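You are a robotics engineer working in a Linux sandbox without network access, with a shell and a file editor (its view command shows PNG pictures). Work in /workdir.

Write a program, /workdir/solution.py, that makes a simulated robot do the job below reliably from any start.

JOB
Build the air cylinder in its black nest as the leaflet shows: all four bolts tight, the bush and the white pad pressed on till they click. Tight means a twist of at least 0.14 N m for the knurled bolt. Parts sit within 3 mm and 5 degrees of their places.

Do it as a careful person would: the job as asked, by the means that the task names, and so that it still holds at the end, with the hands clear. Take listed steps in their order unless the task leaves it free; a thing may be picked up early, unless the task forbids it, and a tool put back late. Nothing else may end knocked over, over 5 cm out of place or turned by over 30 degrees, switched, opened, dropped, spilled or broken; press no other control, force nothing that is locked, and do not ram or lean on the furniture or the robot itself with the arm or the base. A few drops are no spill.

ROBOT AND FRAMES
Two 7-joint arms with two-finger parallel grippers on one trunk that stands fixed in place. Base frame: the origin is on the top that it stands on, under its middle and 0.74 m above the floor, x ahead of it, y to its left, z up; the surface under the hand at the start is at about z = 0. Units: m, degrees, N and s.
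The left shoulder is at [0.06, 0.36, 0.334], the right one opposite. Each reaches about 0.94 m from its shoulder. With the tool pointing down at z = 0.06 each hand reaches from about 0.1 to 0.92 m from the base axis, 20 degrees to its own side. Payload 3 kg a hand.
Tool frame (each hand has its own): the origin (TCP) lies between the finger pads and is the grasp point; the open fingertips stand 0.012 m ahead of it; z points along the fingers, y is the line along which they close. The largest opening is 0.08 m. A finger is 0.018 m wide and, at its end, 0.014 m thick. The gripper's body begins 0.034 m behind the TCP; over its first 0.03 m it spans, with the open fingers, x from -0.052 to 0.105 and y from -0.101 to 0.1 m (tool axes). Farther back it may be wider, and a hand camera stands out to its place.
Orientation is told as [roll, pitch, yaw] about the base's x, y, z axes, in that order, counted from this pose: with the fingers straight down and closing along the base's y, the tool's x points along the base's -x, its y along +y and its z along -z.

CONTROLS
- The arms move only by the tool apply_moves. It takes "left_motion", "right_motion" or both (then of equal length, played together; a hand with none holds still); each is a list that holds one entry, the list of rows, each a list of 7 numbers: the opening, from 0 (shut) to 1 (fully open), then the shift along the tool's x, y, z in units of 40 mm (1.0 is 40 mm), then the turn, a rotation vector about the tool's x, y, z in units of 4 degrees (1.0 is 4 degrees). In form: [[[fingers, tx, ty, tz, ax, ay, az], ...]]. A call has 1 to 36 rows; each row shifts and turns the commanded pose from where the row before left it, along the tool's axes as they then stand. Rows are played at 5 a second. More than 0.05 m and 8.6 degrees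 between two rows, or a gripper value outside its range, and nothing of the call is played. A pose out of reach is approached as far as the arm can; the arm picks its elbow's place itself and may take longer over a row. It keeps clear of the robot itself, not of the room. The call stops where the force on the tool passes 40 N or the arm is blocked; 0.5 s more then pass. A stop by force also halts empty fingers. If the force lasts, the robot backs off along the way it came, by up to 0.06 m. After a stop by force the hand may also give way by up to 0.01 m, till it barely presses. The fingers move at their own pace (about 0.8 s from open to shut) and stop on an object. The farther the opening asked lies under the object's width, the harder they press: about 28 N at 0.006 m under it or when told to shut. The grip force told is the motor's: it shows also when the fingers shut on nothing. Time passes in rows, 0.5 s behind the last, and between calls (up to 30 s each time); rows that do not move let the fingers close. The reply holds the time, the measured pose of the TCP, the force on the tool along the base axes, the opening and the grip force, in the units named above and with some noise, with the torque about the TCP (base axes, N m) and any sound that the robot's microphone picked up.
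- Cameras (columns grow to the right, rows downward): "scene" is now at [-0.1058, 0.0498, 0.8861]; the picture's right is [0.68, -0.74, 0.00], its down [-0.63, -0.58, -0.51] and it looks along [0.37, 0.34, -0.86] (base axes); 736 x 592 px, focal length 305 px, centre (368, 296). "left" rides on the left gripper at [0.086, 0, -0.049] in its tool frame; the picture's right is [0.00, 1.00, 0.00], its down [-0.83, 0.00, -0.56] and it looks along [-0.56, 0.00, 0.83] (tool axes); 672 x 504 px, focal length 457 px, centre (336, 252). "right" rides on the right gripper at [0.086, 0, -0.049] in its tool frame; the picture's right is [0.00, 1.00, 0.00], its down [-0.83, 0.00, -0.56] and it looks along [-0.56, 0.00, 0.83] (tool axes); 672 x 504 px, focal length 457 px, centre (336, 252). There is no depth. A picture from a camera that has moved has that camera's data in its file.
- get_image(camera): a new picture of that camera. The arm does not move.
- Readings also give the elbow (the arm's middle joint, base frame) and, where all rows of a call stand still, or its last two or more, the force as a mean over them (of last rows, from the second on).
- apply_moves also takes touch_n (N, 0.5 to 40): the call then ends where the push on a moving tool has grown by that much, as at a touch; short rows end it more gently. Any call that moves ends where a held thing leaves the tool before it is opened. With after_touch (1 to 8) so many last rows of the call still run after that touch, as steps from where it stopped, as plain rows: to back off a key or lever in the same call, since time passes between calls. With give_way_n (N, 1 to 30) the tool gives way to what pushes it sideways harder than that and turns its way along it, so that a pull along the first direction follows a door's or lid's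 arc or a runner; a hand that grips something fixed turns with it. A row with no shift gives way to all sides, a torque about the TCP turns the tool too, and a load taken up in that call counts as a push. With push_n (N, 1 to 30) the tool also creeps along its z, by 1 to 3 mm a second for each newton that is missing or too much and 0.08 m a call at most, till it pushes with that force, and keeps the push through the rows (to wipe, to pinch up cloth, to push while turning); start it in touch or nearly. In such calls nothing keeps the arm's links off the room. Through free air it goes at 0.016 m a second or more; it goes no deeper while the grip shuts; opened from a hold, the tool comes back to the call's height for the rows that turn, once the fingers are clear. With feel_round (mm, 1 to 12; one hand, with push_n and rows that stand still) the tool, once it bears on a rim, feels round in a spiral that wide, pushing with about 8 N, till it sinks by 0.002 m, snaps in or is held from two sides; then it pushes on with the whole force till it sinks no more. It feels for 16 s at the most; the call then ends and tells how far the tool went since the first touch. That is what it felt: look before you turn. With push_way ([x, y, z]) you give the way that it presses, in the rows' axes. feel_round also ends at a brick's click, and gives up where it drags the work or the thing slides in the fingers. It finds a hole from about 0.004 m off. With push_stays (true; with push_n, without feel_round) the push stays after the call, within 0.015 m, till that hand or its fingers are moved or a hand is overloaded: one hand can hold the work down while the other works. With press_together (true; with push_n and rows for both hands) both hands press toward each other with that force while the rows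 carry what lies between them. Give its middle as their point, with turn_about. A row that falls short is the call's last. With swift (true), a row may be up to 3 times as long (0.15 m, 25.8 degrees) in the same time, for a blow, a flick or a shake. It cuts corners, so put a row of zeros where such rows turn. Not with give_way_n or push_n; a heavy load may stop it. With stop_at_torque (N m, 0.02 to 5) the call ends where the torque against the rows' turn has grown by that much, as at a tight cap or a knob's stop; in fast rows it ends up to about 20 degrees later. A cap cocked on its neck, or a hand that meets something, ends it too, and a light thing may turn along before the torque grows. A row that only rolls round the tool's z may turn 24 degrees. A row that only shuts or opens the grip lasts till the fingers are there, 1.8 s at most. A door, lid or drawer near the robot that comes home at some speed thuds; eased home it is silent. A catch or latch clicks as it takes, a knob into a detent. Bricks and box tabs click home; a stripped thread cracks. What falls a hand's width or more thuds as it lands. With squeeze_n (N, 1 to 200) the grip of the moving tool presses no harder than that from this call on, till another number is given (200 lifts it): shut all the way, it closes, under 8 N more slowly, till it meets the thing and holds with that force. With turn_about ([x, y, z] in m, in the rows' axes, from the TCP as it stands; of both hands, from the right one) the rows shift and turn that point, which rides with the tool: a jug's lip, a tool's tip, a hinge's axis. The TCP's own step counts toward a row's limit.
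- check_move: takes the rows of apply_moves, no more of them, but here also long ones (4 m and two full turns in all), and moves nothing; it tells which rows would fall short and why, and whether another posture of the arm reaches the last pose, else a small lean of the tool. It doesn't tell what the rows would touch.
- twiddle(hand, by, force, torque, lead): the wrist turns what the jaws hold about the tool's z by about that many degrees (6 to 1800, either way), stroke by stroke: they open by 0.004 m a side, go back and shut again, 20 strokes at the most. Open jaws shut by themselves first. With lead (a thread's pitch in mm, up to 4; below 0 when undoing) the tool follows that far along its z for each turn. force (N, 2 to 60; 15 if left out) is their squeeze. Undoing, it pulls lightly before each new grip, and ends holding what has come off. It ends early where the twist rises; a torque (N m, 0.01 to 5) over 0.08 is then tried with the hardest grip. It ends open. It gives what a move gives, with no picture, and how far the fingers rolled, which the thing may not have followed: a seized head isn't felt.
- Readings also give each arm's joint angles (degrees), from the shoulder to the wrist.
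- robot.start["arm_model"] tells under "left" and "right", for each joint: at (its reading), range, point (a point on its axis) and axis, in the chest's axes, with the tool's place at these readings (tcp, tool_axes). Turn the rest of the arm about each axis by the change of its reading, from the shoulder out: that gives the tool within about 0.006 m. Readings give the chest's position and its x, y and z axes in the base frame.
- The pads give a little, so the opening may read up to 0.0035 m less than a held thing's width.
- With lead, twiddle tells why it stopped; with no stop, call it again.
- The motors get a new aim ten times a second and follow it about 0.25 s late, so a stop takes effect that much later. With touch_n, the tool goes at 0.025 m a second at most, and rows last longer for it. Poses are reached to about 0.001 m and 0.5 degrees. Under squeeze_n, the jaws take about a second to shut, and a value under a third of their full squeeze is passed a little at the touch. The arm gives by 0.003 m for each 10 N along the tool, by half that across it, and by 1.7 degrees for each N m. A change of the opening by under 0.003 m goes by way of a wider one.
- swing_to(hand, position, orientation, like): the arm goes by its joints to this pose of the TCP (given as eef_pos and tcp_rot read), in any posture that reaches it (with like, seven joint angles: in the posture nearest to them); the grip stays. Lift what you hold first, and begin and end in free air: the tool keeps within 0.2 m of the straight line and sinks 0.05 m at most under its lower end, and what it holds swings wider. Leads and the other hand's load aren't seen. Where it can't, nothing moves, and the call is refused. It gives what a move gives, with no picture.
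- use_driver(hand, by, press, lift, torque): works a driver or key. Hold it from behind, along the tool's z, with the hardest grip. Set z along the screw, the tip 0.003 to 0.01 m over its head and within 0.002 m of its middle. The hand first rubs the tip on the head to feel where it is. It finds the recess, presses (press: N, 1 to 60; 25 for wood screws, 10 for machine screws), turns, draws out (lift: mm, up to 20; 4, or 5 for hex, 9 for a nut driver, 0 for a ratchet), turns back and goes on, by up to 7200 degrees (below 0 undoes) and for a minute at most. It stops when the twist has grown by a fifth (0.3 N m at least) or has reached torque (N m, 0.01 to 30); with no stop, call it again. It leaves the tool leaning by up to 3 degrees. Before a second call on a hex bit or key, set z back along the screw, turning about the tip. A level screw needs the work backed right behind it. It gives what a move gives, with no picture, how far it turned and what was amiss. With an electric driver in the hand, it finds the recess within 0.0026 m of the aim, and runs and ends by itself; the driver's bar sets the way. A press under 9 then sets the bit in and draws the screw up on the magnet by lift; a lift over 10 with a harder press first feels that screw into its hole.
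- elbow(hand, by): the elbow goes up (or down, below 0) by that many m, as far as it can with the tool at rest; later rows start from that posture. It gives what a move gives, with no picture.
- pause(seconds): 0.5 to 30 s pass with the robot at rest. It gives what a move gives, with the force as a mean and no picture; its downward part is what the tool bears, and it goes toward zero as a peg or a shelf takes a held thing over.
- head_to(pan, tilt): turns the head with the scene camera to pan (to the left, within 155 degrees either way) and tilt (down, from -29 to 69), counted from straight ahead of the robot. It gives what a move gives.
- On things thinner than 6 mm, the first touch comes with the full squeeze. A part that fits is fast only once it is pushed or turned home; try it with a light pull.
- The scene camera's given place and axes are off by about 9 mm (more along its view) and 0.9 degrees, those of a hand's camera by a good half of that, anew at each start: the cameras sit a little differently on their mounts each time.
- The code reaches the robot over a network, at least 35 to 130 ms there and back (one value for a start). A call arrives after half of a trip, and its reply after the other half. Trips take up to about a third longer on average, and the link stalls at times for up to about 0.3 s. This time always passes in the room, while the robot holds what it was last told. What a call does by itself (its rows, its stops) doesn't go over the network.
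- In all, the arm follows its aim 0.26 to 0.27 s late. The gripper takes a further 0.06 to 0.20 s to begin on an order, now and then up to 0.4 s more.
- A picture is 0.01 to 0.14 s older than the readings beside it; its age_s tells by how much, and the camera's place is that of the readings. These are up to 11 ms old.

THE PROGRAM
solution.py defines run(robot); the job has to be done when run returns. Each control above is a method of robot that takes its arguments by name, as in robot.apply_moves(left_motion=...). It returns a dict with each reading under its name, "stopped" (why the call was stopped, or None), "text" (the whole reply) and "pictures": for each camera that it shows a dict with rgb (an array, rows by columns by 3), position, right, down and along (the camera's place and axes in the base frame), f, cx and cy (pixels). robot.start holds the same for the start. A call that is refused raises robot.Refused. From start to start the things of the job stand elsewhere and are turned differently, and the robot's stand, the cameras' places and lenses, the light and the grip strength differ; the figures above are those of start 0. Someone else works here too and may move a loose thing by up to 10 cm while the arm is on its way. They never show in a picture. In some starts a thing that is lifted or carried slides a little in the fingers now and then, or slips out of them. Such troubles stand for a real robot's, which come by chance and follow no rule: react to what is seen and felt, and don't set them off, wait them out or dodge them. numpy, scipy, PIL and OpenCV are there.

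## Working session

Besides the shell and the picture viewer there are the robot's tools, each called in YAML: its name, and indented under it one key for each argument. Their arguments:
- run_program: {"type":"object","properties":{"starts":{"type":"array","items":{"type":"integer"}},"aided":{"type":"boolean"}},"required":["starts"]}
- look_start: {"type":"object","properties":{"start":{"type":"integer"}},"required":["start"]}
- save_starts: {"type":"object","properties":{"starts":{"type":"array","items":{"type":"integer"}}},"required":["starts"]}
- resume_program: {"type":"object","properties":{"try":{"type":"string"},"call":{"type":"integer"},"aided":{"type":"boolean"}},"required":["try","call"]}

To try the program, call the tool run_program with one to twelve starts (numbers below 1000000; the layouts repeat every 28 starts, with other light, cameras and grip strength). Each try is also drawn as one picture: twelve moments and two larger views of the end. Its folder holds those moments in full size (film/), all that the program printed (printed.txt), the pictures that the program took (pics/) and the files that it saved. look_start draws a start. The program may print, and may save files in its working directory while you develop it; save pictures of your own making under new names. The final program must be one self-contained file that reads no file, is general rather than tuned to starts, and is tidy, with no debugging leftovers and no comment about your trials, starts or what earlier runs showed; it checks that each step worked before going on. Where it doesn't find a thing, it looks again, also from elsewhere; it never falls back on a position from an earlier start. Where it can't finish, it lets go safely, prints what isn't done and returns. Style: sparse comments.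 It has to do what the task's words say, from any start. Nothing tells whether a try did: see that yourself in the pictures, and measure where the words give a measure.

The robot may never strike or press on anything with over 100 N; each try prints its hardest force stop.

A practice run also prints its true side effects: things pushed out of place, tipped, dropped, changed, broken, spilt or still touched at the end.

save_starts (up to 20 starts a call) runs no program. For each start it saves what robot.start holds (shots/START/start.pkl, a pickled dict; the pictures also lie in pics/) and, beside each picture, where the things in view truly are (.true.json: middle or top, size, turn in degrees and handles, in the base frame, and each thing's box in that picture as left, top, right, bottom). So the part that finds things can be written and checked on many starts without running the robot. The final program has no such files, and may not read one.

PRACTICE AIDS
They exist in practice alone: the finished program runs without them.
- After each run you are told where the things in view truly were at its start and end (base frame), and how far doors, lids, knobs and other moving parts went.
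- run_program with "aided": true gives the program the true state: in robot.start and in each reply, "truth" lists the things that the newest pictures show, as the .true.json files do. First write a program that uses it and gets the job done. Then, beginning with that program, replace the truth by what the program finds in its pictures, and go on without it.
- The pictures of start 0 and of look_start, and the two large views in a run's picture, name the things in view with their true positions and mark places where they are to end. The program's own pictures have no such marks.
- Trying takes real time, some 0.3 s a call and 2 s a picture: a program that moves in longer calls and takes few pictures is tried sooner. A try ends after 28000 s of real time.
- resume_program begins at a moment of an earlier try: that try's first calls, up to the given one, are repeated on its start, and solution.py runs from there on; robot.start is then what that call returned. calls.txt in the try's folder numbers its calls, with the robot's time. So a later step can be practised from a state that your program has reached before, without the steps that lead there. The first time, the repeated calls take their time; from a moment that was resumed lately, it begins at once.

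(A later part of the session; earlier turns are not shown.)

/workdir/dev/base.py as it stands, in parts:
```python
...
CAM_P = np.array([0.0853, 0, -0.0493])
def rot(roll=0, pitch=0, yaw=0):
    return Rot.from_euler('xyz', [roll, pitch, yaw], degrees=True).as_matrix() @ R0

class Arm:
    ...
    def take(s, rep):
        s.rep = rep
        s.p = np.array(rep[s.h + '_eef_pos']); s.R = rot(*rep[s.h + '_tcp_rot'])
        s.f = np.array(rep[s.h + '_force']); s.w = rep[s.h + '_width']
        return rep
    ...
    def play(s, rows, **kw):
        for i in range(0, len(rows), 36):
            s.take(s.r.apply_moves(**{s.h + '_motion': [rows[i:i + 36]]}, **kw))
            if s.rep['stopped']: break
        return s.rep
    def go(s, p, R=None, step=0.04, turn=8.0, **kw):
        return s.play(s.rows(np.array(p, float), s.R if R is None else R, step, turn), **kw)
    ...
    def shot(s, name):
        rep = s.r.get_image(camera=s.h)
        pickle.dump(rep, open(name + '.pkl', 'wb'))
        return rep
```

```bash
cd /workdir/runs/004_start0; ls -R . | head -80; cut -c1-400 printed.txt | head -90; cat calls.txt | cut -c1-300
```

```text
.:
a0.pkl
a1.pkl
a2.pkl
a3.pkl
a4.pkl
a5.pkl
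a6.pkl
a7.pkl
calls.txt
film
film.png
pics
printed.txt
solution.py

./film:
00_0s.png
01_0s.png
02_7s.png
03_7s.png
04_7s.png
05_7s.png
06_12s.png
07_12s.png
08_12s.png
09_12s.png
10_16s.png
11_16s.png

./pics:
000_left.json
000_left.png
000_right.json
000_right.png
000_scene.json
000_scene.png
002_left.json
002_left.png
004_left.json
004_left.png
006_left.json
006_left.png
009_left.json
009_left.png
011_left.json
011_left.png
015_left.json
015_left.png
017_left.json
017_left.png
019_left.json
019_left.png
dict_keys(['stopped', 'text', 'clock', 'left_eef_pos', 'left_tcp_rot', 'left_force', 'left_ft_torque', 'left_width', 'left_finger_force', 'left_joint angles', 'left_elbow', 'right_eef_pos', 'right_tcp_rot', 'right_force', 'right_ft_torque', 'right_width', 'right_finger_force', 'right_joint angles', 'right_elbow', 'chest position', 'chest axes', 'head pan, tilt', 'truth', 'pictures', 'arm_model']) 
clock: 1.2
left_eef_pos: [0.3988, 0.5504, 0.301]
left_tcp_rot: [-0.1, -20.1, -0.3]
left_force: [-0.3, -0.1, 0.4]
left_ft_torque: [-0.03, -0.02, -0.03]
left_width: 0.0798
left_finger_force: 0.1
left_joint angles: [-22.9, -34.8, -9.7, 162.0, 8.7, 35.6, -38.4]
left_elbow: [-0.0501, 0.3304, 0.6392]
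right_eef_pos: [0.5772, 0.1006, 0.3419]
right_tcp_rot: [0.0, 0.0, 0.1]
right_force: [0.2, -1.1, -0.1]
right_ft_torque: [0.03, -0.02, 0.03]
right_width: 0.0801
right_finger_force: 0.2
right_joint angles: [38.5, 26.1, 4.2, 80.8, -1.9, 73.1, 42.7]
right_elbow: [0.2219, -0.2226, 0.5804]
left joints allow a turn about the tool's z of: [220.0, -200.0]
chest position: [-0.0, 0.0001, 0.334]
chest axes: [[1.0, 0.0, 0.0], [0.0, 1.0, 0.0], [0.0, 0.0, 1.0]]
head pan, tilt: [42.6, 59.6] dict_keys(['stopped', 'text', 'clock', 'left_eef_pos', 'left_tcp_rot', 'left_force', 'left_ft_torque', 'left_width', 'left_finger_force', 'left_joint angles', 'left_elbow', 'right_eef_pos', 'right_tcp_rot', 'right_force', 'right_ft_torque', 'right_width', 'right_finger_force', 'right_joint angles', 'right_elbow', "left joints allow a turn about the tool's z of", 'chest
taken dict_keys(['stopped', 'text', 'taken', 'truth', 'pictures']) [{'name': 'cushion ring', 'centre': [0.42, 0.61, 0.005], 'size': [0.026, 0.026, 0.01], 'yaw': 142.0, 'tilt': 0, 'foot_top_z': [0.0, 0.01]}, {'name': 'cylinder barrel', 'centre': [0.265, 0.58, 0.035], 'size': [0.038, 0.038, 0.07], 'yaw': 174.0, 'tilt': 0, 'foot_top_z': [0.0, 0.07]}, {'name': 'piston', 'centre': [0.357, 0.616, 0.056]
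None [0.5376 0.6524 0.2785]
None [0.5337 0.4506 0.2811]
None [0.4694 0.6497 0.1744]
None [0.4658 0.4489 0.1816]
clock: 12.0
left_eef_pos: [0.3447, 0.6007, 0.3604]
left_tcp_rot: [-0.5, 34.2, -0.5]
left_force: [-0.2, -0.5, -0.3]
left_ft_torque: [-0.03, 0.05, 0.03]
left_width: 0.0798
left_finger_force: 0.2
left_joint angles: [-30.5, -13.1, -0.2, 127.7, -16.6, 95.6, -28.2]
left_elbow: [0.0645, 0.3675, 0.6597]
right_eef_pos: [0.5775, 0.1003, 0.3417]
right_tcp_rot: [0.0, 0.0, 0.0]
right_force: [0.0, 0.2, 0.7]
right_ft_torque: [0.02, 0.01, 0.0]
right_width: 0.0801
right_finger_force: 0.1
right_joint angles: [38.4, 26.2, 4.2, 80.8, -1.9, 73.1, 42.7]
right_elbow: [0.2219, -0.2226, 0.5804]
left joints allow a turn about the tool's z of: [180.0, -150.0]
chest position: [-0.0, 0.0001, 0.334]
chest axes: [[1.0, -0.0001, -0.0001], [0.0001, 1.0, -0.0001], [0.0001, 0.0001, 1.0]]
head pan, tilt: [42.6, 59.6]
[{'name': 'rear head', 'centre': [0.175, 0.623, 0.012], 'size': [0.058, 0.073, 0.024], 'yaw': -130.0, 'tilt': 0, 'foot_top_z': [0.0, 0.024]}, {'name': 'cushion ring', 'centre': [0.42, 0.61, 0.005], 'size': [0.026, 0.026, 0.01], 'yaw': 142.0, 'tilt': 0, 'foot_top_z': [0.0, 0.01]}, {'name': 'cylinder barrel', 'centre': [0.265, 0.58, 0.035], 'size': [0.038, 0.038, 0.07], 'yaw': 174.0, 'tilt': 0, 'foo
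clock: 14.1
left_eef_pos: [0.3426, 0.399, 0.3588]
left_tcp_rot: [0.6, 34.3, 0.5]
left_force: [0.4, 0.2, 0.0]
left_ft_torque: [-0.01, 0.05, 0.0]
left_width: 0.0798
left_finger_force: 0.1
left_joint angles: [-21.1, -25.6, 14.1, 138.1, 0.0, 100.6, -9.9]
left_elbow: [0.0063, 0.3159, 0.6548]
right_eef_pos: [0.5775, 0.1002, 0.3418]
right_tcp_rot: [0.0, 0.0, 0.0]
right_force: [0.3, -0.3, 0.4]
right_ft_torque: [0.0, 0.02, -0.06]
right_width: 0.0801
right_finger_force: 0.1
right_joint angles: [38.4, 26.2, 4.2, 80.8, -1.9, 73.1, 42.7]
right_elbow: [0.2219, -0.2226, 0.5804]
left joints allow a turn about the tool's z of: [210.0, -200.0]
chest position: [-0.0, 0.0001, 0.334]
chest axes: [[1.0, 0.0, 0.0], [0.0, 1.0, 0.0], [0.0, 0.0, 1.0]]
head pan, tilt: [42.6, 59.6]
[{'name': 'rear head', 'centre': [0.175, 0.623, 0.012], 'size': [0.058, 0.073, 0.024], 'yaw': -130.0, 'tilt': 0, 'foot_top_z': [0.0, 0.024]}, {'name': 'cushion ring', 'centre': [0.42, 0.61, 0.005], 'size': [0.026, 0.026, 0.01], 'yaw': 142.0, 'tilt': 0, 'foot_top_z': [0.0, 0.01]}, {'name': 'cylinder barrel', 'centre': [0.265, 0.58, 0.035], 'size': [0.038, 0.038, 0.07], 'yaw': 174.0, 'tilt': 0, 'foo
clock: 16.3
left_eef_pos: [0.3423, 0.2057, 0.3636]
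left_tcp_rot: [0.1, 33.9, 0.1]
left_force: [-0.2, -0.4, -0.3]
left_ft_torque: [-0.02, 0.02, -0.01]
left_width: 0.0798
left_finger_force: 0.0
left_joint angles: [3.8, -21.2, 15.4, 133.6, 14.8, 99.9, 14.8]
left_elbow: [0.0166, 0.3436, 0.6558]
left hand out of reach, approached as far as the arm can: row 5 (row 5: the arm would meet the other arm; short by 0.009 m and 0.0 degrees)
right_eef_pos: [0.5774, 0.1003, 0.3417]
right_tcp_rot: [0.0, 0.0, 0.0]
right_force: [0.6, 0.3, -0.2]
right_ft_torque: [0.0, 0.02, 0.02]
right_width: 0.0801
right_finger_force: 0.0
right_joint angles: [38.4, 26.2, 4.2, 80.8, -1.9, 73.1, 42.7]
right_elbow: [0.2219, -0.2226, 0.5804]
left joints allow a turn about the tool's z of: [230.0, 0.0]
1 1.2 s apply_moves
2 1.3 s get_image
3 2.9 s apply_moves
4 3.0 s get_image
5 4.8 s apply_moves
6 4.8 s get_image
7 6.7 s apply_moves
8 6.7 s get_image
9 8.3 s apply_moves
10 8.4 s get_image
11 10.4 s apply_moves
12 12.0 s apply_moves
13 12.1 s get_image
14 14.1 s apply_moves
15 14.2 s get_image
16 16.3 s apply_moves
17 16.4 s get_image
```

View /workdir/runs/004_start0/film.png

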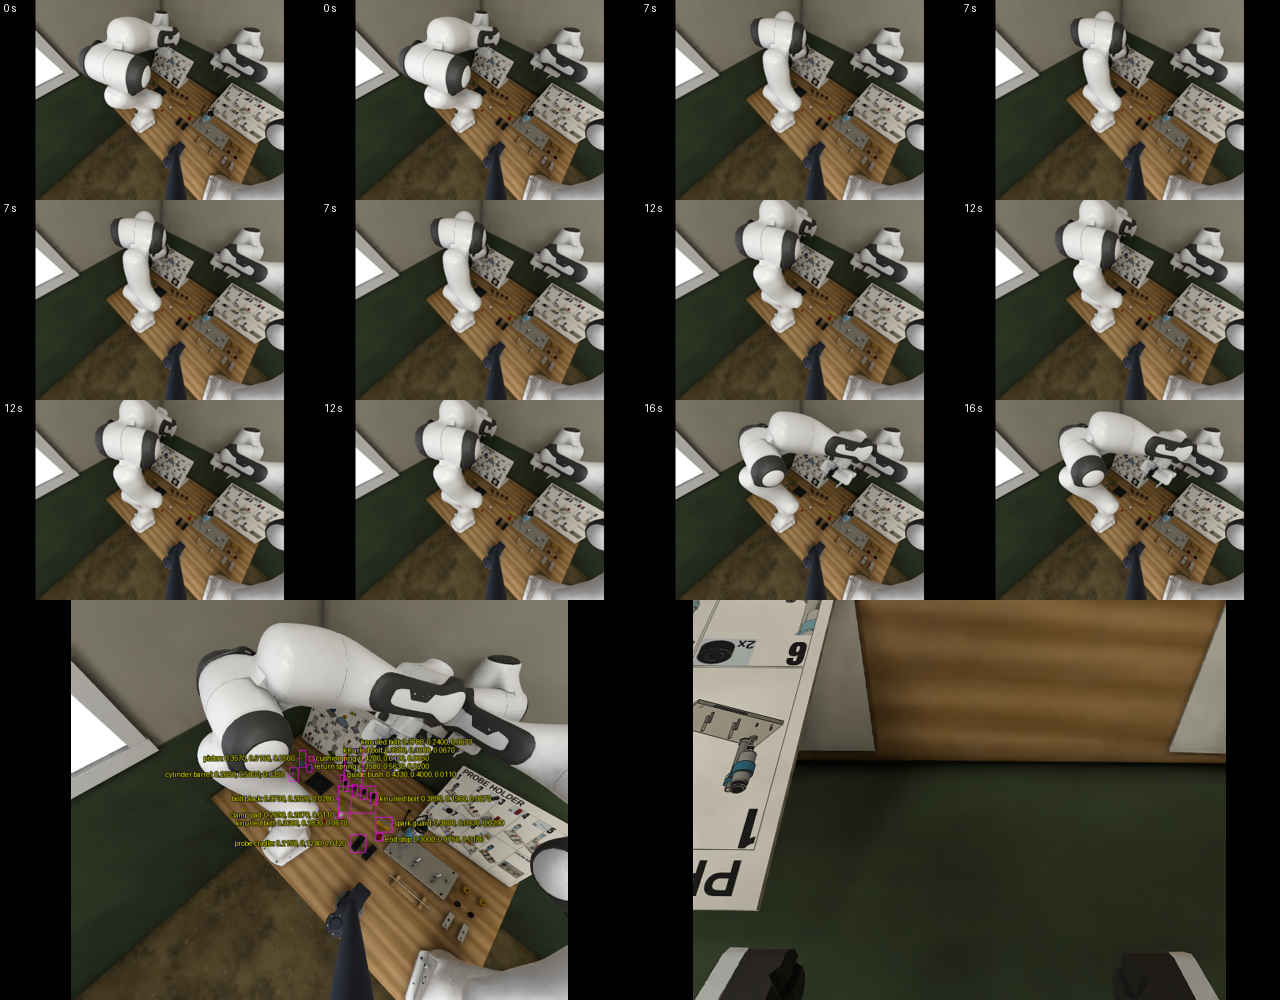

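```bash
cd /workdir; cat > dev/mont.py <<'EOF'
import sys, cv2, numpy as np
# usage: mont.py out cols scale rot files...
out, cols, sc, r = sys.argv[1], int(sys.argv[2]), float(sys.argv[3]), int(sys.argv[4])
ims = []
for f in sys.argv[5:]:
    im = cv2.imread(f)
    if r: im = im[::-1, ::-1]
    im = cv2.resize(im, None, fx=sc, fy=sc, interpolation=cv2.INTER_CUBIC if sc > 1 else cv2.INTER_AREA)
    cv2.putText(im, '/'.join(f.split('/')[-3:]), (3, 12), 0, 0.4, (0, 255, 255), 1)
    ims.append(im)
h = max(i.shape[0] for i in ims); w = max(i.shape[1] for i in ims)
rows = (len(ims) + cols - 1) // cols
M = np.zeros((rows * h, cols * w, 3), np.uint8)
for k, im in enumerate(ims):
    M[k // cols * h:k // cols * h + im.shape[0], k % cols * w:k % cols * w + im.shape[1]] = im
cv2.imwrite(out, M)
EOF
P=runs/004_start0/pics; python3 dev/mont.py /tmp/a.png 1 2 1 $P/002_left.png;  python3 dev/mont.py /tmp/b.png 2 1.3 1 $P/004_left.png $P/006_left.png $P/009_left.png $P/011_left.png;  python3 dev/mont.py /tmp/c.png 2 1.3 1 $P/015_left.png $P/017_left.png $P/019_left.png
```

```text
(no output)
```

View /tmp/a.png

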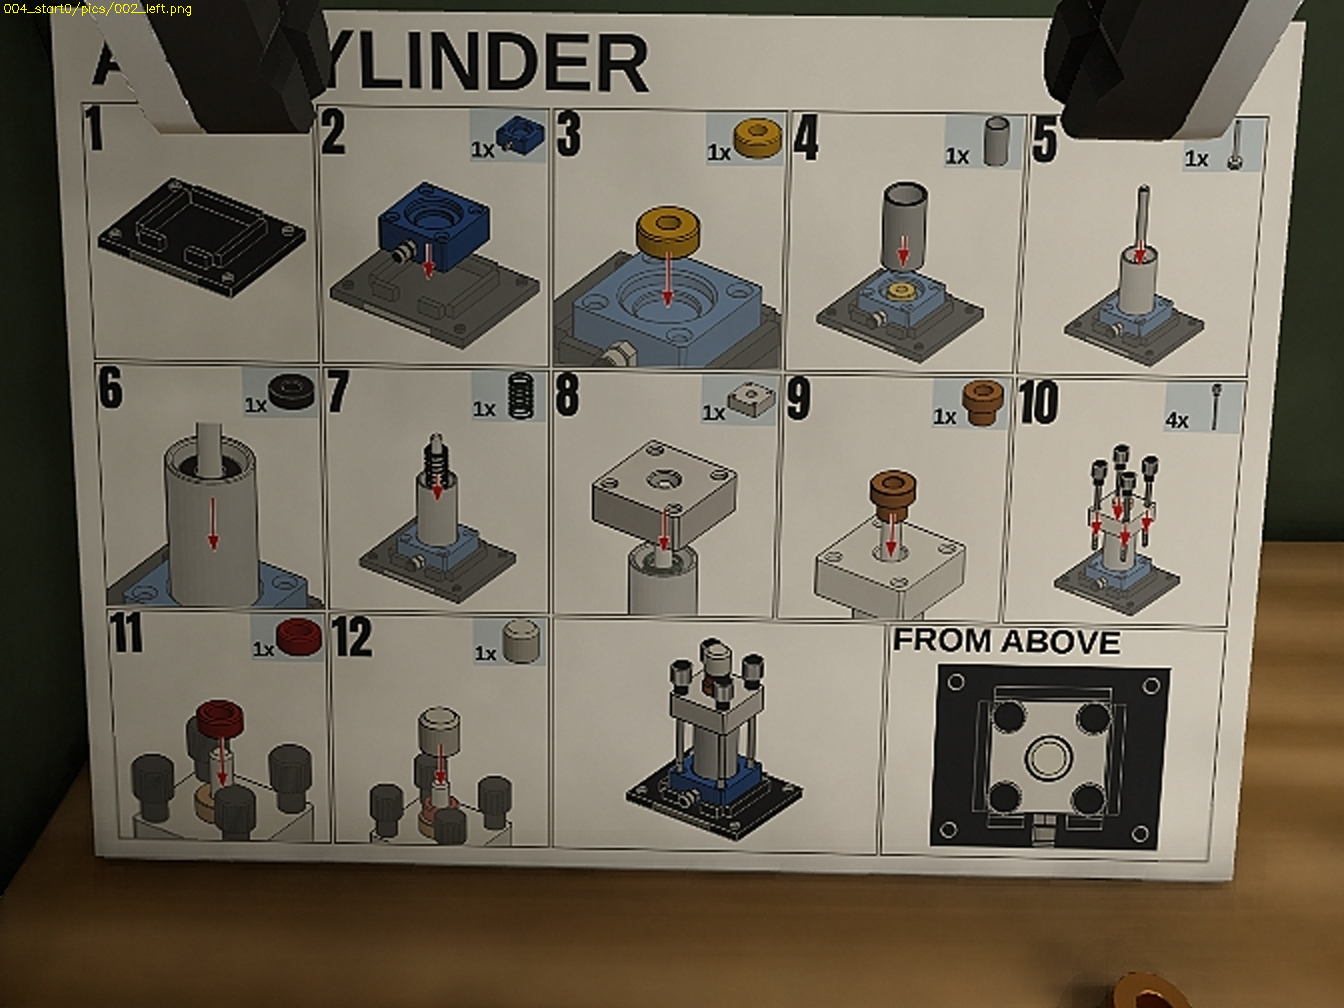

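View /tmp/b.png

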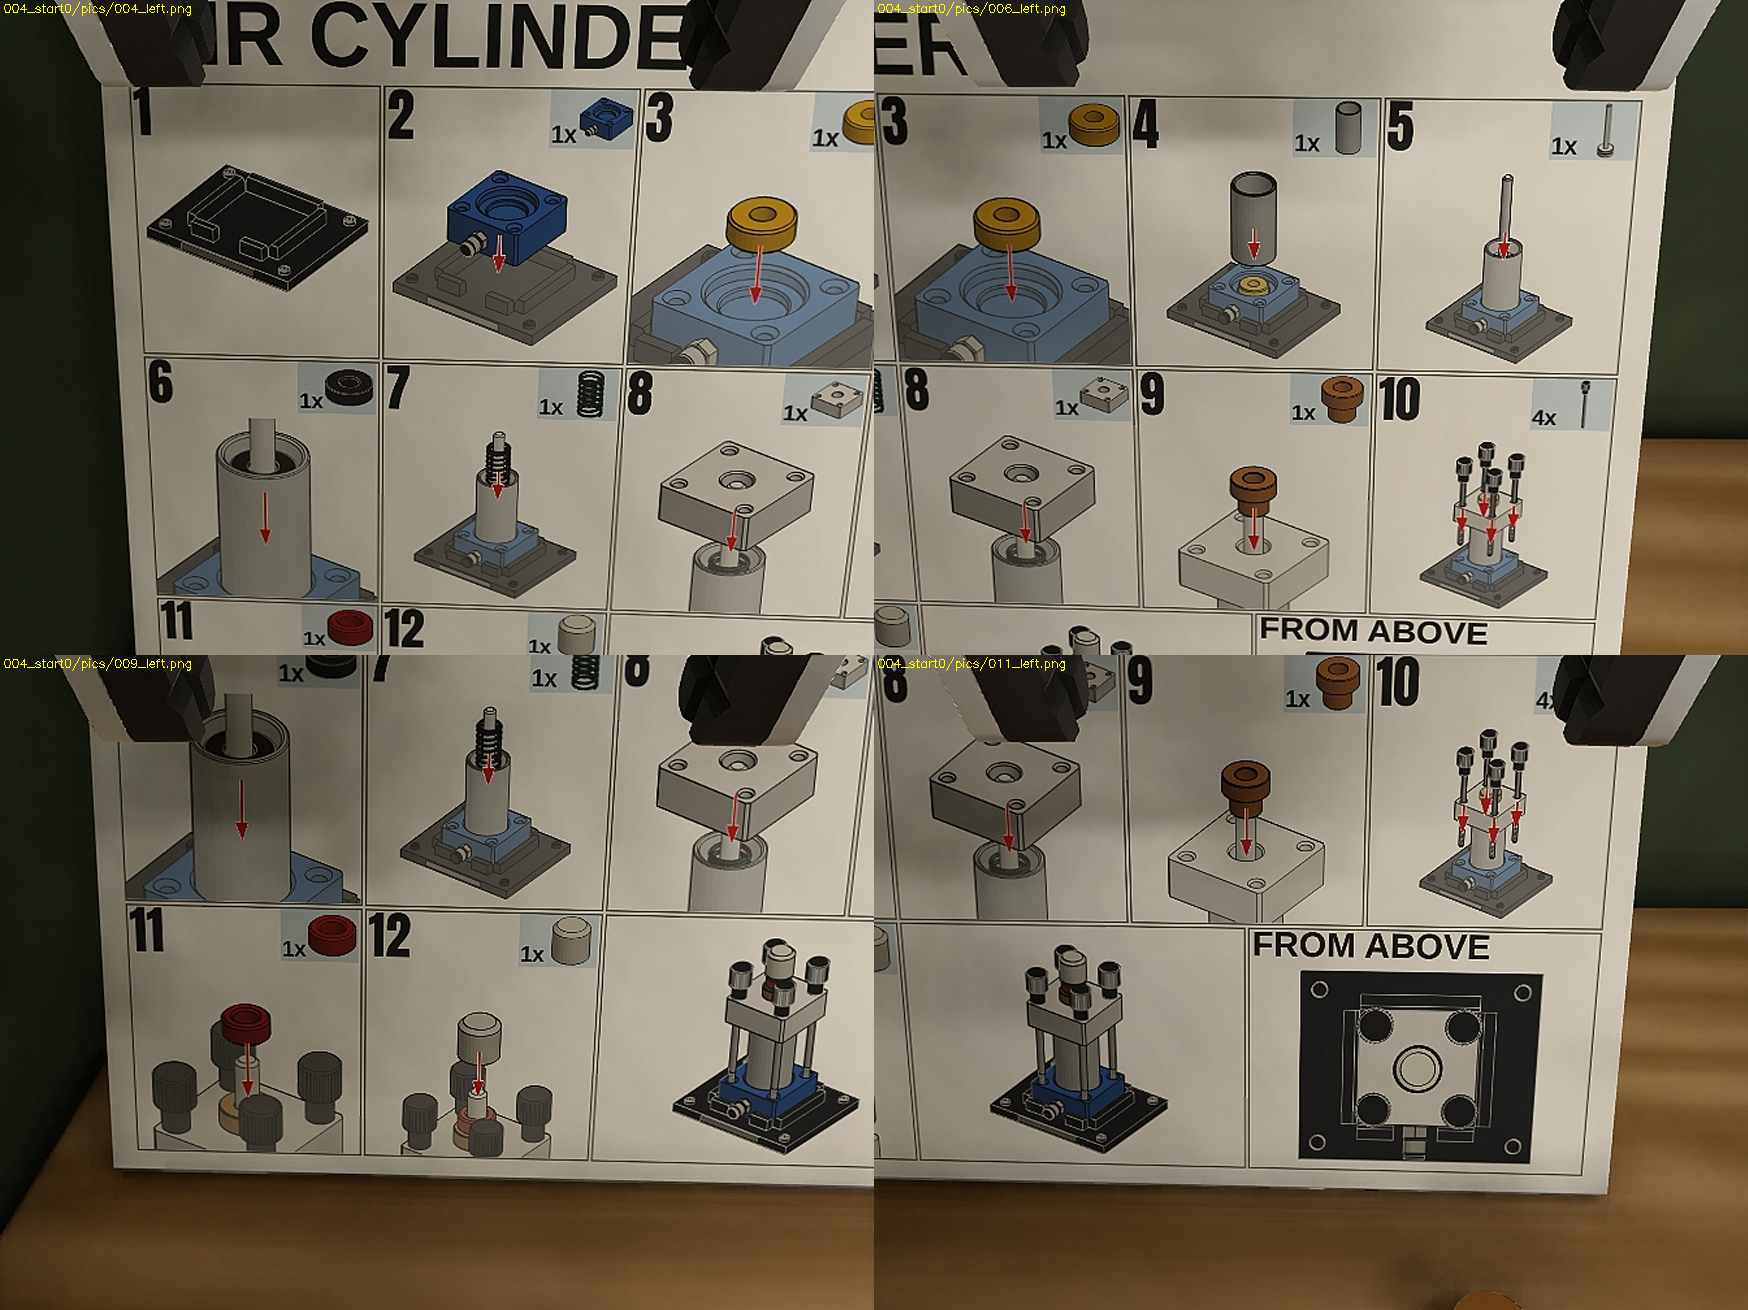

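View /tmp/c.png

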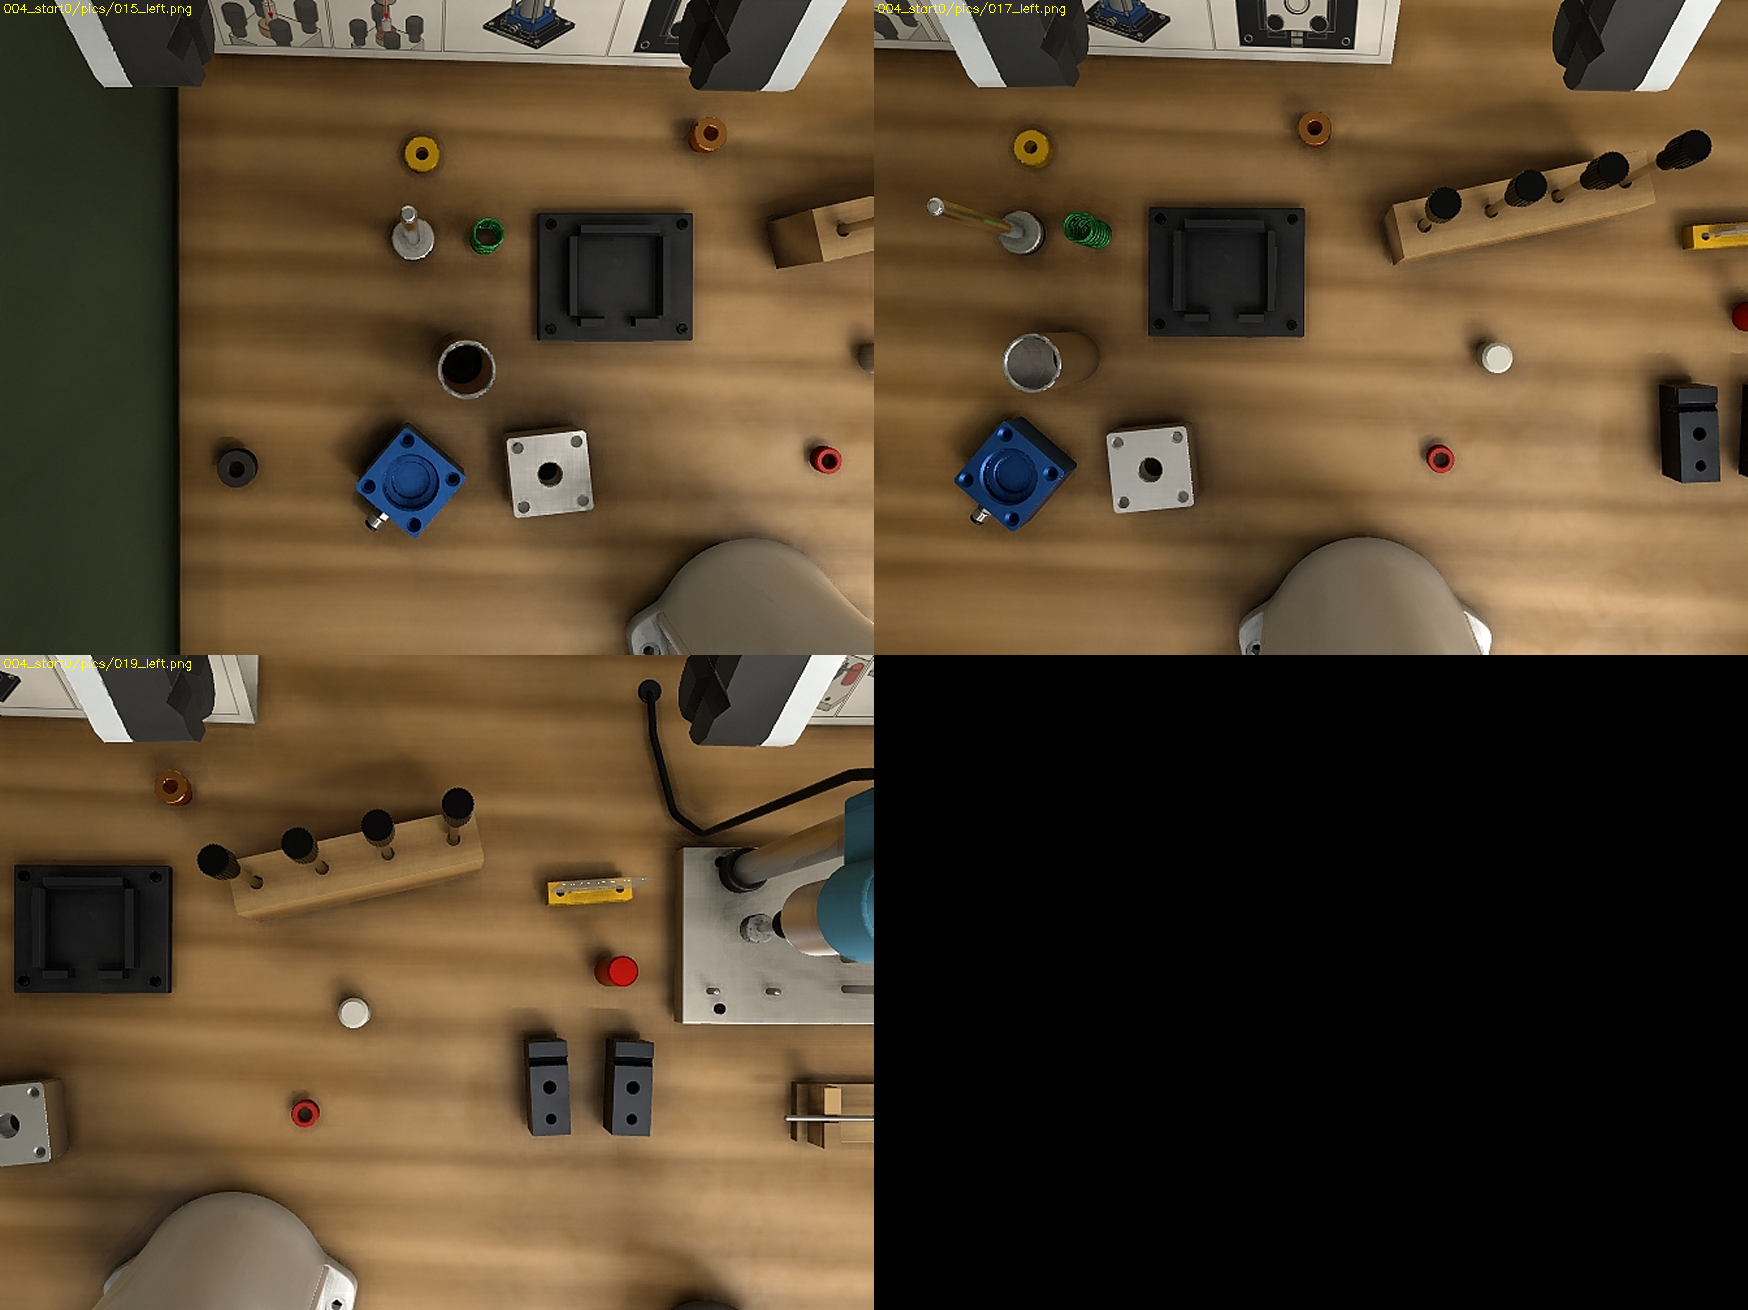

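```bash
cd /workdir && cat > dev/e2.py <<'EOF'
CAM_ALONG = np.array([-0.5623, 0, 0.8269])
def view(L, target, dist, yaw, pitch, roll=0):
    R = rot(roll, pitch, yaw)
    c = np.array(target) - dist * (R @ CAM_ALONG)
    p = c - R @ CAM_P
    L.go(p, R)
    e0 = (L.p - p) * 1000
    L.take(L.r.pause(seconds=0.5)); e1 = (L.p - p) * 1000
    L.take(L.r.pause(seconds=0.5)); e2 = (L.p - p) * 1000
    print('view', yaw, pitch, p.round(3), e0.round(1), e1.round(1), e2.round(1), L.rep['left_tcp_rot'], L.rep['left_joint angles'])

def run(robot):
    t = time.time()
    L = Arm(robot, 'left'); Rr = Arm(robot, 'right')
    Rr.go([0.4, -0.36, 0.42])
    L.go([0.35, 0.5, 0.35], rot())
    k = 0
    T = [0.38, 0.52, 0.02]
    for yaw, pitch, d in [(0, 0, .36), (0, 34, .4), (0, 34, .3), (40, 10, .36), (80, 10, .36), (80, 40, .38), (120, 34, .38), (40, 50, .40), (0, 55, .4), (-40, 40, .38), (-80, 40, .38), (-80, 10, .36), (-40, 5, .36), (-120, 30, 0.38)]:
        view(L, T, d, yaw, pitch); L.shot(f'a{k:02d}'); k += 1
    view(L, T, .38, -60, 20)
    view(L, T, .38, 0, 20)
    for T, d, yaw, pitch in [([0.33, 0.47, 0.01], 0.21, 0, 34), ([0.33, 0.47, 0.01], 0.21, 0, 0), ([0.33, 0.47, 0.01], 0.21, 60, 0), ([0.36, 0.6, 0.03], 0.21, 30, 0), ([0.18, 0.57, 0.01], 0.2, 60, 34), ([0.18, 0.6, 0.01], 0.2, 0, 0), ([0.433, 0.4, 0.01], 0.2, 0, -15)]:
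        view(L, T, d, yaw, pitch); L.shot(f'a{k:02d}'); k += 1
    L.go([0.38, 0.45, 0.3], rot())
    for g in (0.5, 0.25, 0.0):
        L.grip = g; L.go(L.p); print(L.rep['clock'], L.w, L.rep['left_finger_force']); L.shot(f'g{g}')
    L.grip = 1
    tp = np.array([0.38, 0.45, 0.25])
    for i in range(6):
        L.go(tp, rot()); print('servo', ((L.p - tp) * 1000).round(1), L.rep['left_tcp_rot'], L.f)
    for i in range(4):
        L.play([[1, 0, 0, 0, 0, 0, 0]]); print('zero', ((L.p - tp) * 1000).round(1), L.rep['left_tcp_rot'], L.f)
    for p in ([0.192, 0.305, 0.014], [0.199, 0.399, 0.06], [0.186, 0.517, 0.02], [0.085, 0.228, 0.02], [0.269, 0.267, 0.02]):
        for yaw in (0, 90, -90):
            rep = robot.check_move(left_motion=[L.rows(np.array(p), rot(0, 0, yaw))])
            print(p, yaw, rep['text'][:600])
    print(rep.keys(), time.time() - t)
EOF
cat dev/base.py dev/e2.py > solution.py
```

```text
(no output)
```

run_program:
  starts: [0,28]
  aided: true

```text
start 0: the program ran to its end; ended at 121 s after 124 calls; force stops 0; side effects: none; picture: runs/005_start0/film.png
truly, at the start (base frame, m): cushion ring middle [0.42, 0.61, 0.005], turned 142.0 degrees; cylinder barrel middle [0.265, 0.58, 0.035], turned 174.0 degrees; piston middle [0.357, 0.616, 0.056], turned -27.0 degrees; return spring middle [0.358, 0.563, 0.02], turned -76.0 degrees; wiper ring middle [0.192, 0.305, 0.005], turned -6.0 degrees; guide bush middle [0.433, 0.4, 0.011], turned -18.0 degrees; clamp pad middle [0.269, 0.267, 0.011], turned -99.0 degrees; knurled bolt middle [0.358, 0.328, 0.067], turned 103.0 degrees; knurled bolt middle [0.368, 0.283, 0.067], turned 103.0 degrees; knurled bolt middle [0.378, 0.24, 0.067], turned 103.0 degrees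; knurled bolt middle [0.389, 0.196, 0.067], turned 103.0 degrees; leaflet middle [0.587, 0.552, 0.133], turned -91.0 degrees; spark guard middle [0.36, 0.093, 0.029], turned -86.0 degrees; leaflet middle [0.584, -0.21, 0.133], turned -90.0 degrees; bolt block middle [0.373, 0.262, 0.028], turned -77.0 degrees; end stop middle [0.3, 0.075, 0.018], turned 90.0 degrees
truly, at the end (base frame, m): cushion ring middle [0.42, 0.61, 0.005], turned 142.0 degrees; piston middle [0.357, 0.616, 0.056], turned -27.0 degrees; magnet ring middle [0.187, 0.748, 0.005], turned -19.0 degrees; return spring middle [0.358, 0.563, 0.02], turned -76.0 degrees; guide bush middle [0.433, 0.4, 0.011], turned -18.0 degrees; clamp pad middle [0.269, 0.267, 0.011], turned -99.0 degrees; knurled bolt middle [0.358, 0.328, 0.067], turned 103.0 degrees; knurled bolt middle [0.368, 0.283, 0.067], turned 103.0 degrees; knurled bolt middle [0.378, 0.24, 0.067], turned 103.0 degrees; knurled bolt middle [0.389, 0.196, 0.067], turned 103.0 degrees; leaflet middle [0.587, 0.552, 0.133], turned -91.0 degrees; bolt block middle [0.373, 0.262, 0.028], turned -77.0 degrees; leaflet middle [0.584, -0.21, 0.133], turned -90.0 degrees; thumb nut middle [0.355, -0.36, 0.01], turned 90.0 degrees; thumb nut middle [0.355, -0.298, 0.01], turned 90.0 degrees; clamp collar middle [0.29, -0.349, 0.005], turned 90.0 degrees
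rom here)
[0.199, 0.399, 0.06] 90 left hand would fall short: row 6, 7, 8, 9, 10, 11, 12 (row 6: joint 2, 4 at its end (1 is at the shoulder); short by 0.022 m and 7.0 degrees; no clear posture reaches the last pose from here)
[0.199, 0.399, 0.06] -90 left hand would fall short: row 6, 7, 8, 9, 10, 11, 12 (row 6: joint 2, 4 at its end (1 is at the shoulder); short by 0.022 m and 7.0 degrees; no clear posture reaches the last pose from here)
[0.186, 0.517, 0.02] 0 left hand would fall short: row 4, 5, 6, 7, 8 (row 4: joint 2, 4 at its end (1 is at the shoulder); short by 0.008 m and 0.0 degrees; another posture of the arm reaches the last pose)
[0.186, 0.517, 0.02] 90 left hand would fall short: row 6, 7, 8, 9, 10 (row 6: joint 2, 4 at its end (1 is at the shoulder); short by 0.008 m and 2.0 degrees; another posture of the arm reaches the last pose)
[0.186, 0.517, 0.02] -90 left hand would fall short: row 6, 7, 8, 9, 10, 11, 12 (row 6: joint 2, 4 at its end (1 is at the shoulder); short by 0.008 m and 2.0 degrees; another posture of the arm reaches the last pose)
[0.085, 0.228, 0.02] 0 left hand would fall short: row 3, 4, 5, 6, 7, 8, 9, 10, 11 (row 3: the arm would meet the robot's body; short by 0.038 m and 0.0 degrees; no clear posture reaches the last pose from here)
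[0.085, 0.228, 0.02] 90 left hand would fall short: row 3, 4, 5, 6, 7, 8, 9, 10, 11, 12 (row 3: the arm would meet the robot's body; short by 0.025 m and 5.0 degrees; no clear posture reaches the last pose from here; it does with the tool turned by [21.0, 21.0, 0.0] degrees about the base axes)
[0.085, 0.228, 0.02] -90 left hand would fall short: row 3, 4, 5, 6, 7, 8, 9, 10, 11, 12 (row 3: the arm would meet the robot's body; short by 0.028 m and 6.0 degrees; no clear posture reaches the last pose from here)
[0.269, 0.267, 0.02] 0 left hand would fall short: row 5, 6, 7, 8 (row 5: the arm would meet the robot's body; short by 0.041 m and 0.0 degrees; another posture of the arm reaches the last pose)
[0.269, 0.267, 0.02] 90 left hand would fall short: row 7, 8, 9, 10, 11, 12 (row 7: the arm would meet the robot's body; short by 0.025 m and 7.0 degrees; another posture of the arm reaches the last pose)
[0.269, 0.267, 0.02] -90 left hand would fall short: row 7, 8, 9 (row 7: the arm would meet the robot's body; short by 0.025 m and 7.0 degrees; another posture of the arm reaches the last pose)
dict_keys(['stopped', 'text', 'left hand would fall short', 'truth', 'pictures']) 122.34434843063354

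start 28: the program ran to its end; ended at 115 s after 124 calls; force stops 1, the hardest at 40 N; side effects: none; picture: runs/005_start28/film.png
truly, at the start (base frame, m): cushion ring middle [0.421, 0.61, 0.005], turned 142.0 degrees; wiper ring middle [0.192, 0.304, 0.005], turned -6.0 degrees; guide bush middle [0.433, 0.4, 0.011], turned -18.0 degrees; clamp pad middle [0.269, 0.267, 0.011], turned -99.0 degrees; knurled bolt middle [0.358, 0.328, 0.067], turned 103.0 degrees; knurled bolt middle [0.368, 0.283, 0.067], turned 103.0 degrees; knurled bolt middle [0.378, 0.239, 0.067], turned 103.0 degrees; knurled bolt middle [0.389, 0.195, 0.067], turned 103.0 degrees; leaflet middle [0.587, 0.552, 0.133], turned -91.0 degrees; leaflet middle [0.584, -0.21, 0.133], turned -90.0 degrees; spark guard middle [0.36, 0.093, 0.029], turned -86.0 degrees; end stop middle [0.3, 0.075, 0.018], turned 90.0 degrees; bolt block middle [0.373, 0.261, 0.028], turned -77.0 degrees
truly, at the end (base frame, m): rear head middle [0.175, 0.623, 0.012], turned -130.0 degrees; cushion ring middle [0.421, 0.61, 0.005], turned 142.0 degrees; cylinder barrel middle [0.265, 0.58, 0.035], turned 174.0 degrees; piston middle [0.357, 0.616, 0.056], turned -27.0 degrees; magnet ring middle [0.187, 0.748, 0.005], turned -19.0 degrees; front head middle [0.186, 0.517, 0.011], turned 96.0 degrees; guide bush middle [0.433, 0.4, 0.011], turned -18.0 degrees; knurled bolt middle [0.358, 0.328, 0.067], turned 103.0 degrees; knurled bolt middle [0.368, 0.283, 0.067], turned 103.0 degrees; knurled bolt middle [0.378, 0.239, 0.067], turned 103.0 degrees; knurled bolt middle [0.389, 0.195, 0.067], turned 103.0 degrees; leaflet middle [0.587, 0.552, 0.133], turned -91.0 degrees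; bolt block middle [0.373, 0.261, 0.028], turned -77.0 degrees; leaflet middle [0.584, -0.21, 0.133], turned -90.0 degrees; thumb nut middle [0.355, -0.36, 0.01], turned 90.0 degrees; thumb nut middle [0.355, -0.298, 0.01], turned 90.0 degrees
from here)
[0.199, 0.399, 0.06] 90 left hand would fall short: row 6, 7, 8, 9, 10, 11, 12 (row 6: joint 2, 4 at its end (1 is at the shoulder); short by 0.022 m and 7.0 degrees; no clear posture reaches the last pose from here)
[0.199, 0.399, 0.06] -90 left hand would fall short: row 6, 7, 8, 9, 10, 11, 12 (row 6: joint 2, 4 at its end (1 is at the shoulder); short by 0.022 m and 7.0 degrees; no clear posture reaches the last pose from here)
[0.186, 0.517, 0.02] 0 left hand would fall short: row 4, 5, 6, 7, 8 (row 4: joint 2, 4 at its end (1 is at the shoulder); short by 0.006 m and 0.0 degrees; another posture of the arm reaches the last pose)
[0.186, 0.517, 0.02] 90 left hand would fall short: row 6, 7, 8, 9, 10 (row 6: joint 2, 4 at its end (1 is at the shoulder); short by 0.007 m and 2.0 degrees; another posture of the arm reaches the last pose)
[0.186, 0.517, 0.02] -90 left hand would fall short: row 6, 7, 8, 9, 10, 11, 12 (row 6: joint 2, 4 at its end (1 is at the shoulder); short by 0.007 m and 2.0 degrees; another posture of the arm reaches the last pose)
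[0.085, 0.228, 0.02] 0 left hand would fall short: row 3, 4, 5, 6, 7, 8, 9, 10, 11 (row 3: the arm would meet the robot's body; short by 0.038 m and 0.0 degrees; no clear posture reaches the last pose from here)
[0.085, 0.228, 0.02] 90 left hand would fall short: row 3, 4, 5, 6, 7, 8, 9, 10, 11, 12 (row 3: the arm would meet the robot's body; short by 0.024 m and 5.0 degrees; no clear posture reaches the last pose from here; it does with the tool turned by [21.0, 21.0, 0.0] degrees about the base axes)
[0.085, 0.228, 0.02] -90 left hand would fall short: row 3, 4, 5, 6, 7, 8, 9, 10, 11, 12 (row 3: the arm would meet the robot's body; short by 0.028 m and 6.0 degrees; no clear posture reaches the last pose from here)
[0.269, 0.267, 0.02] 0 left hand would fall short: row 5, 6, 7, 8 (row 5: the arm would meet the robot's body; short by 0.04 m and 0.0 degrees; another posture of the arm reaches the last pose)
[0.269, 0.267, 0.02] 90 left hand would fall short: row 7, 8, 9, 10, 11, 12 (row 7: the arm would meet the robot's body; short by 0.024 m and 7.0 degrees; another posture of the arm reaches the last pose)
[0.269, 0.267, 0.02] -90 left hand would fall short: row 7, 8, 9 (row 7: the arm would meet the robot's body; short by 0.024 m and 7.0 degrees; another posture of the arm reaches the last pose)
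dict_keys(['stopped', 'text', 'left hand would fall short', 'truth', 'pictures']) 119.22861862182617
```

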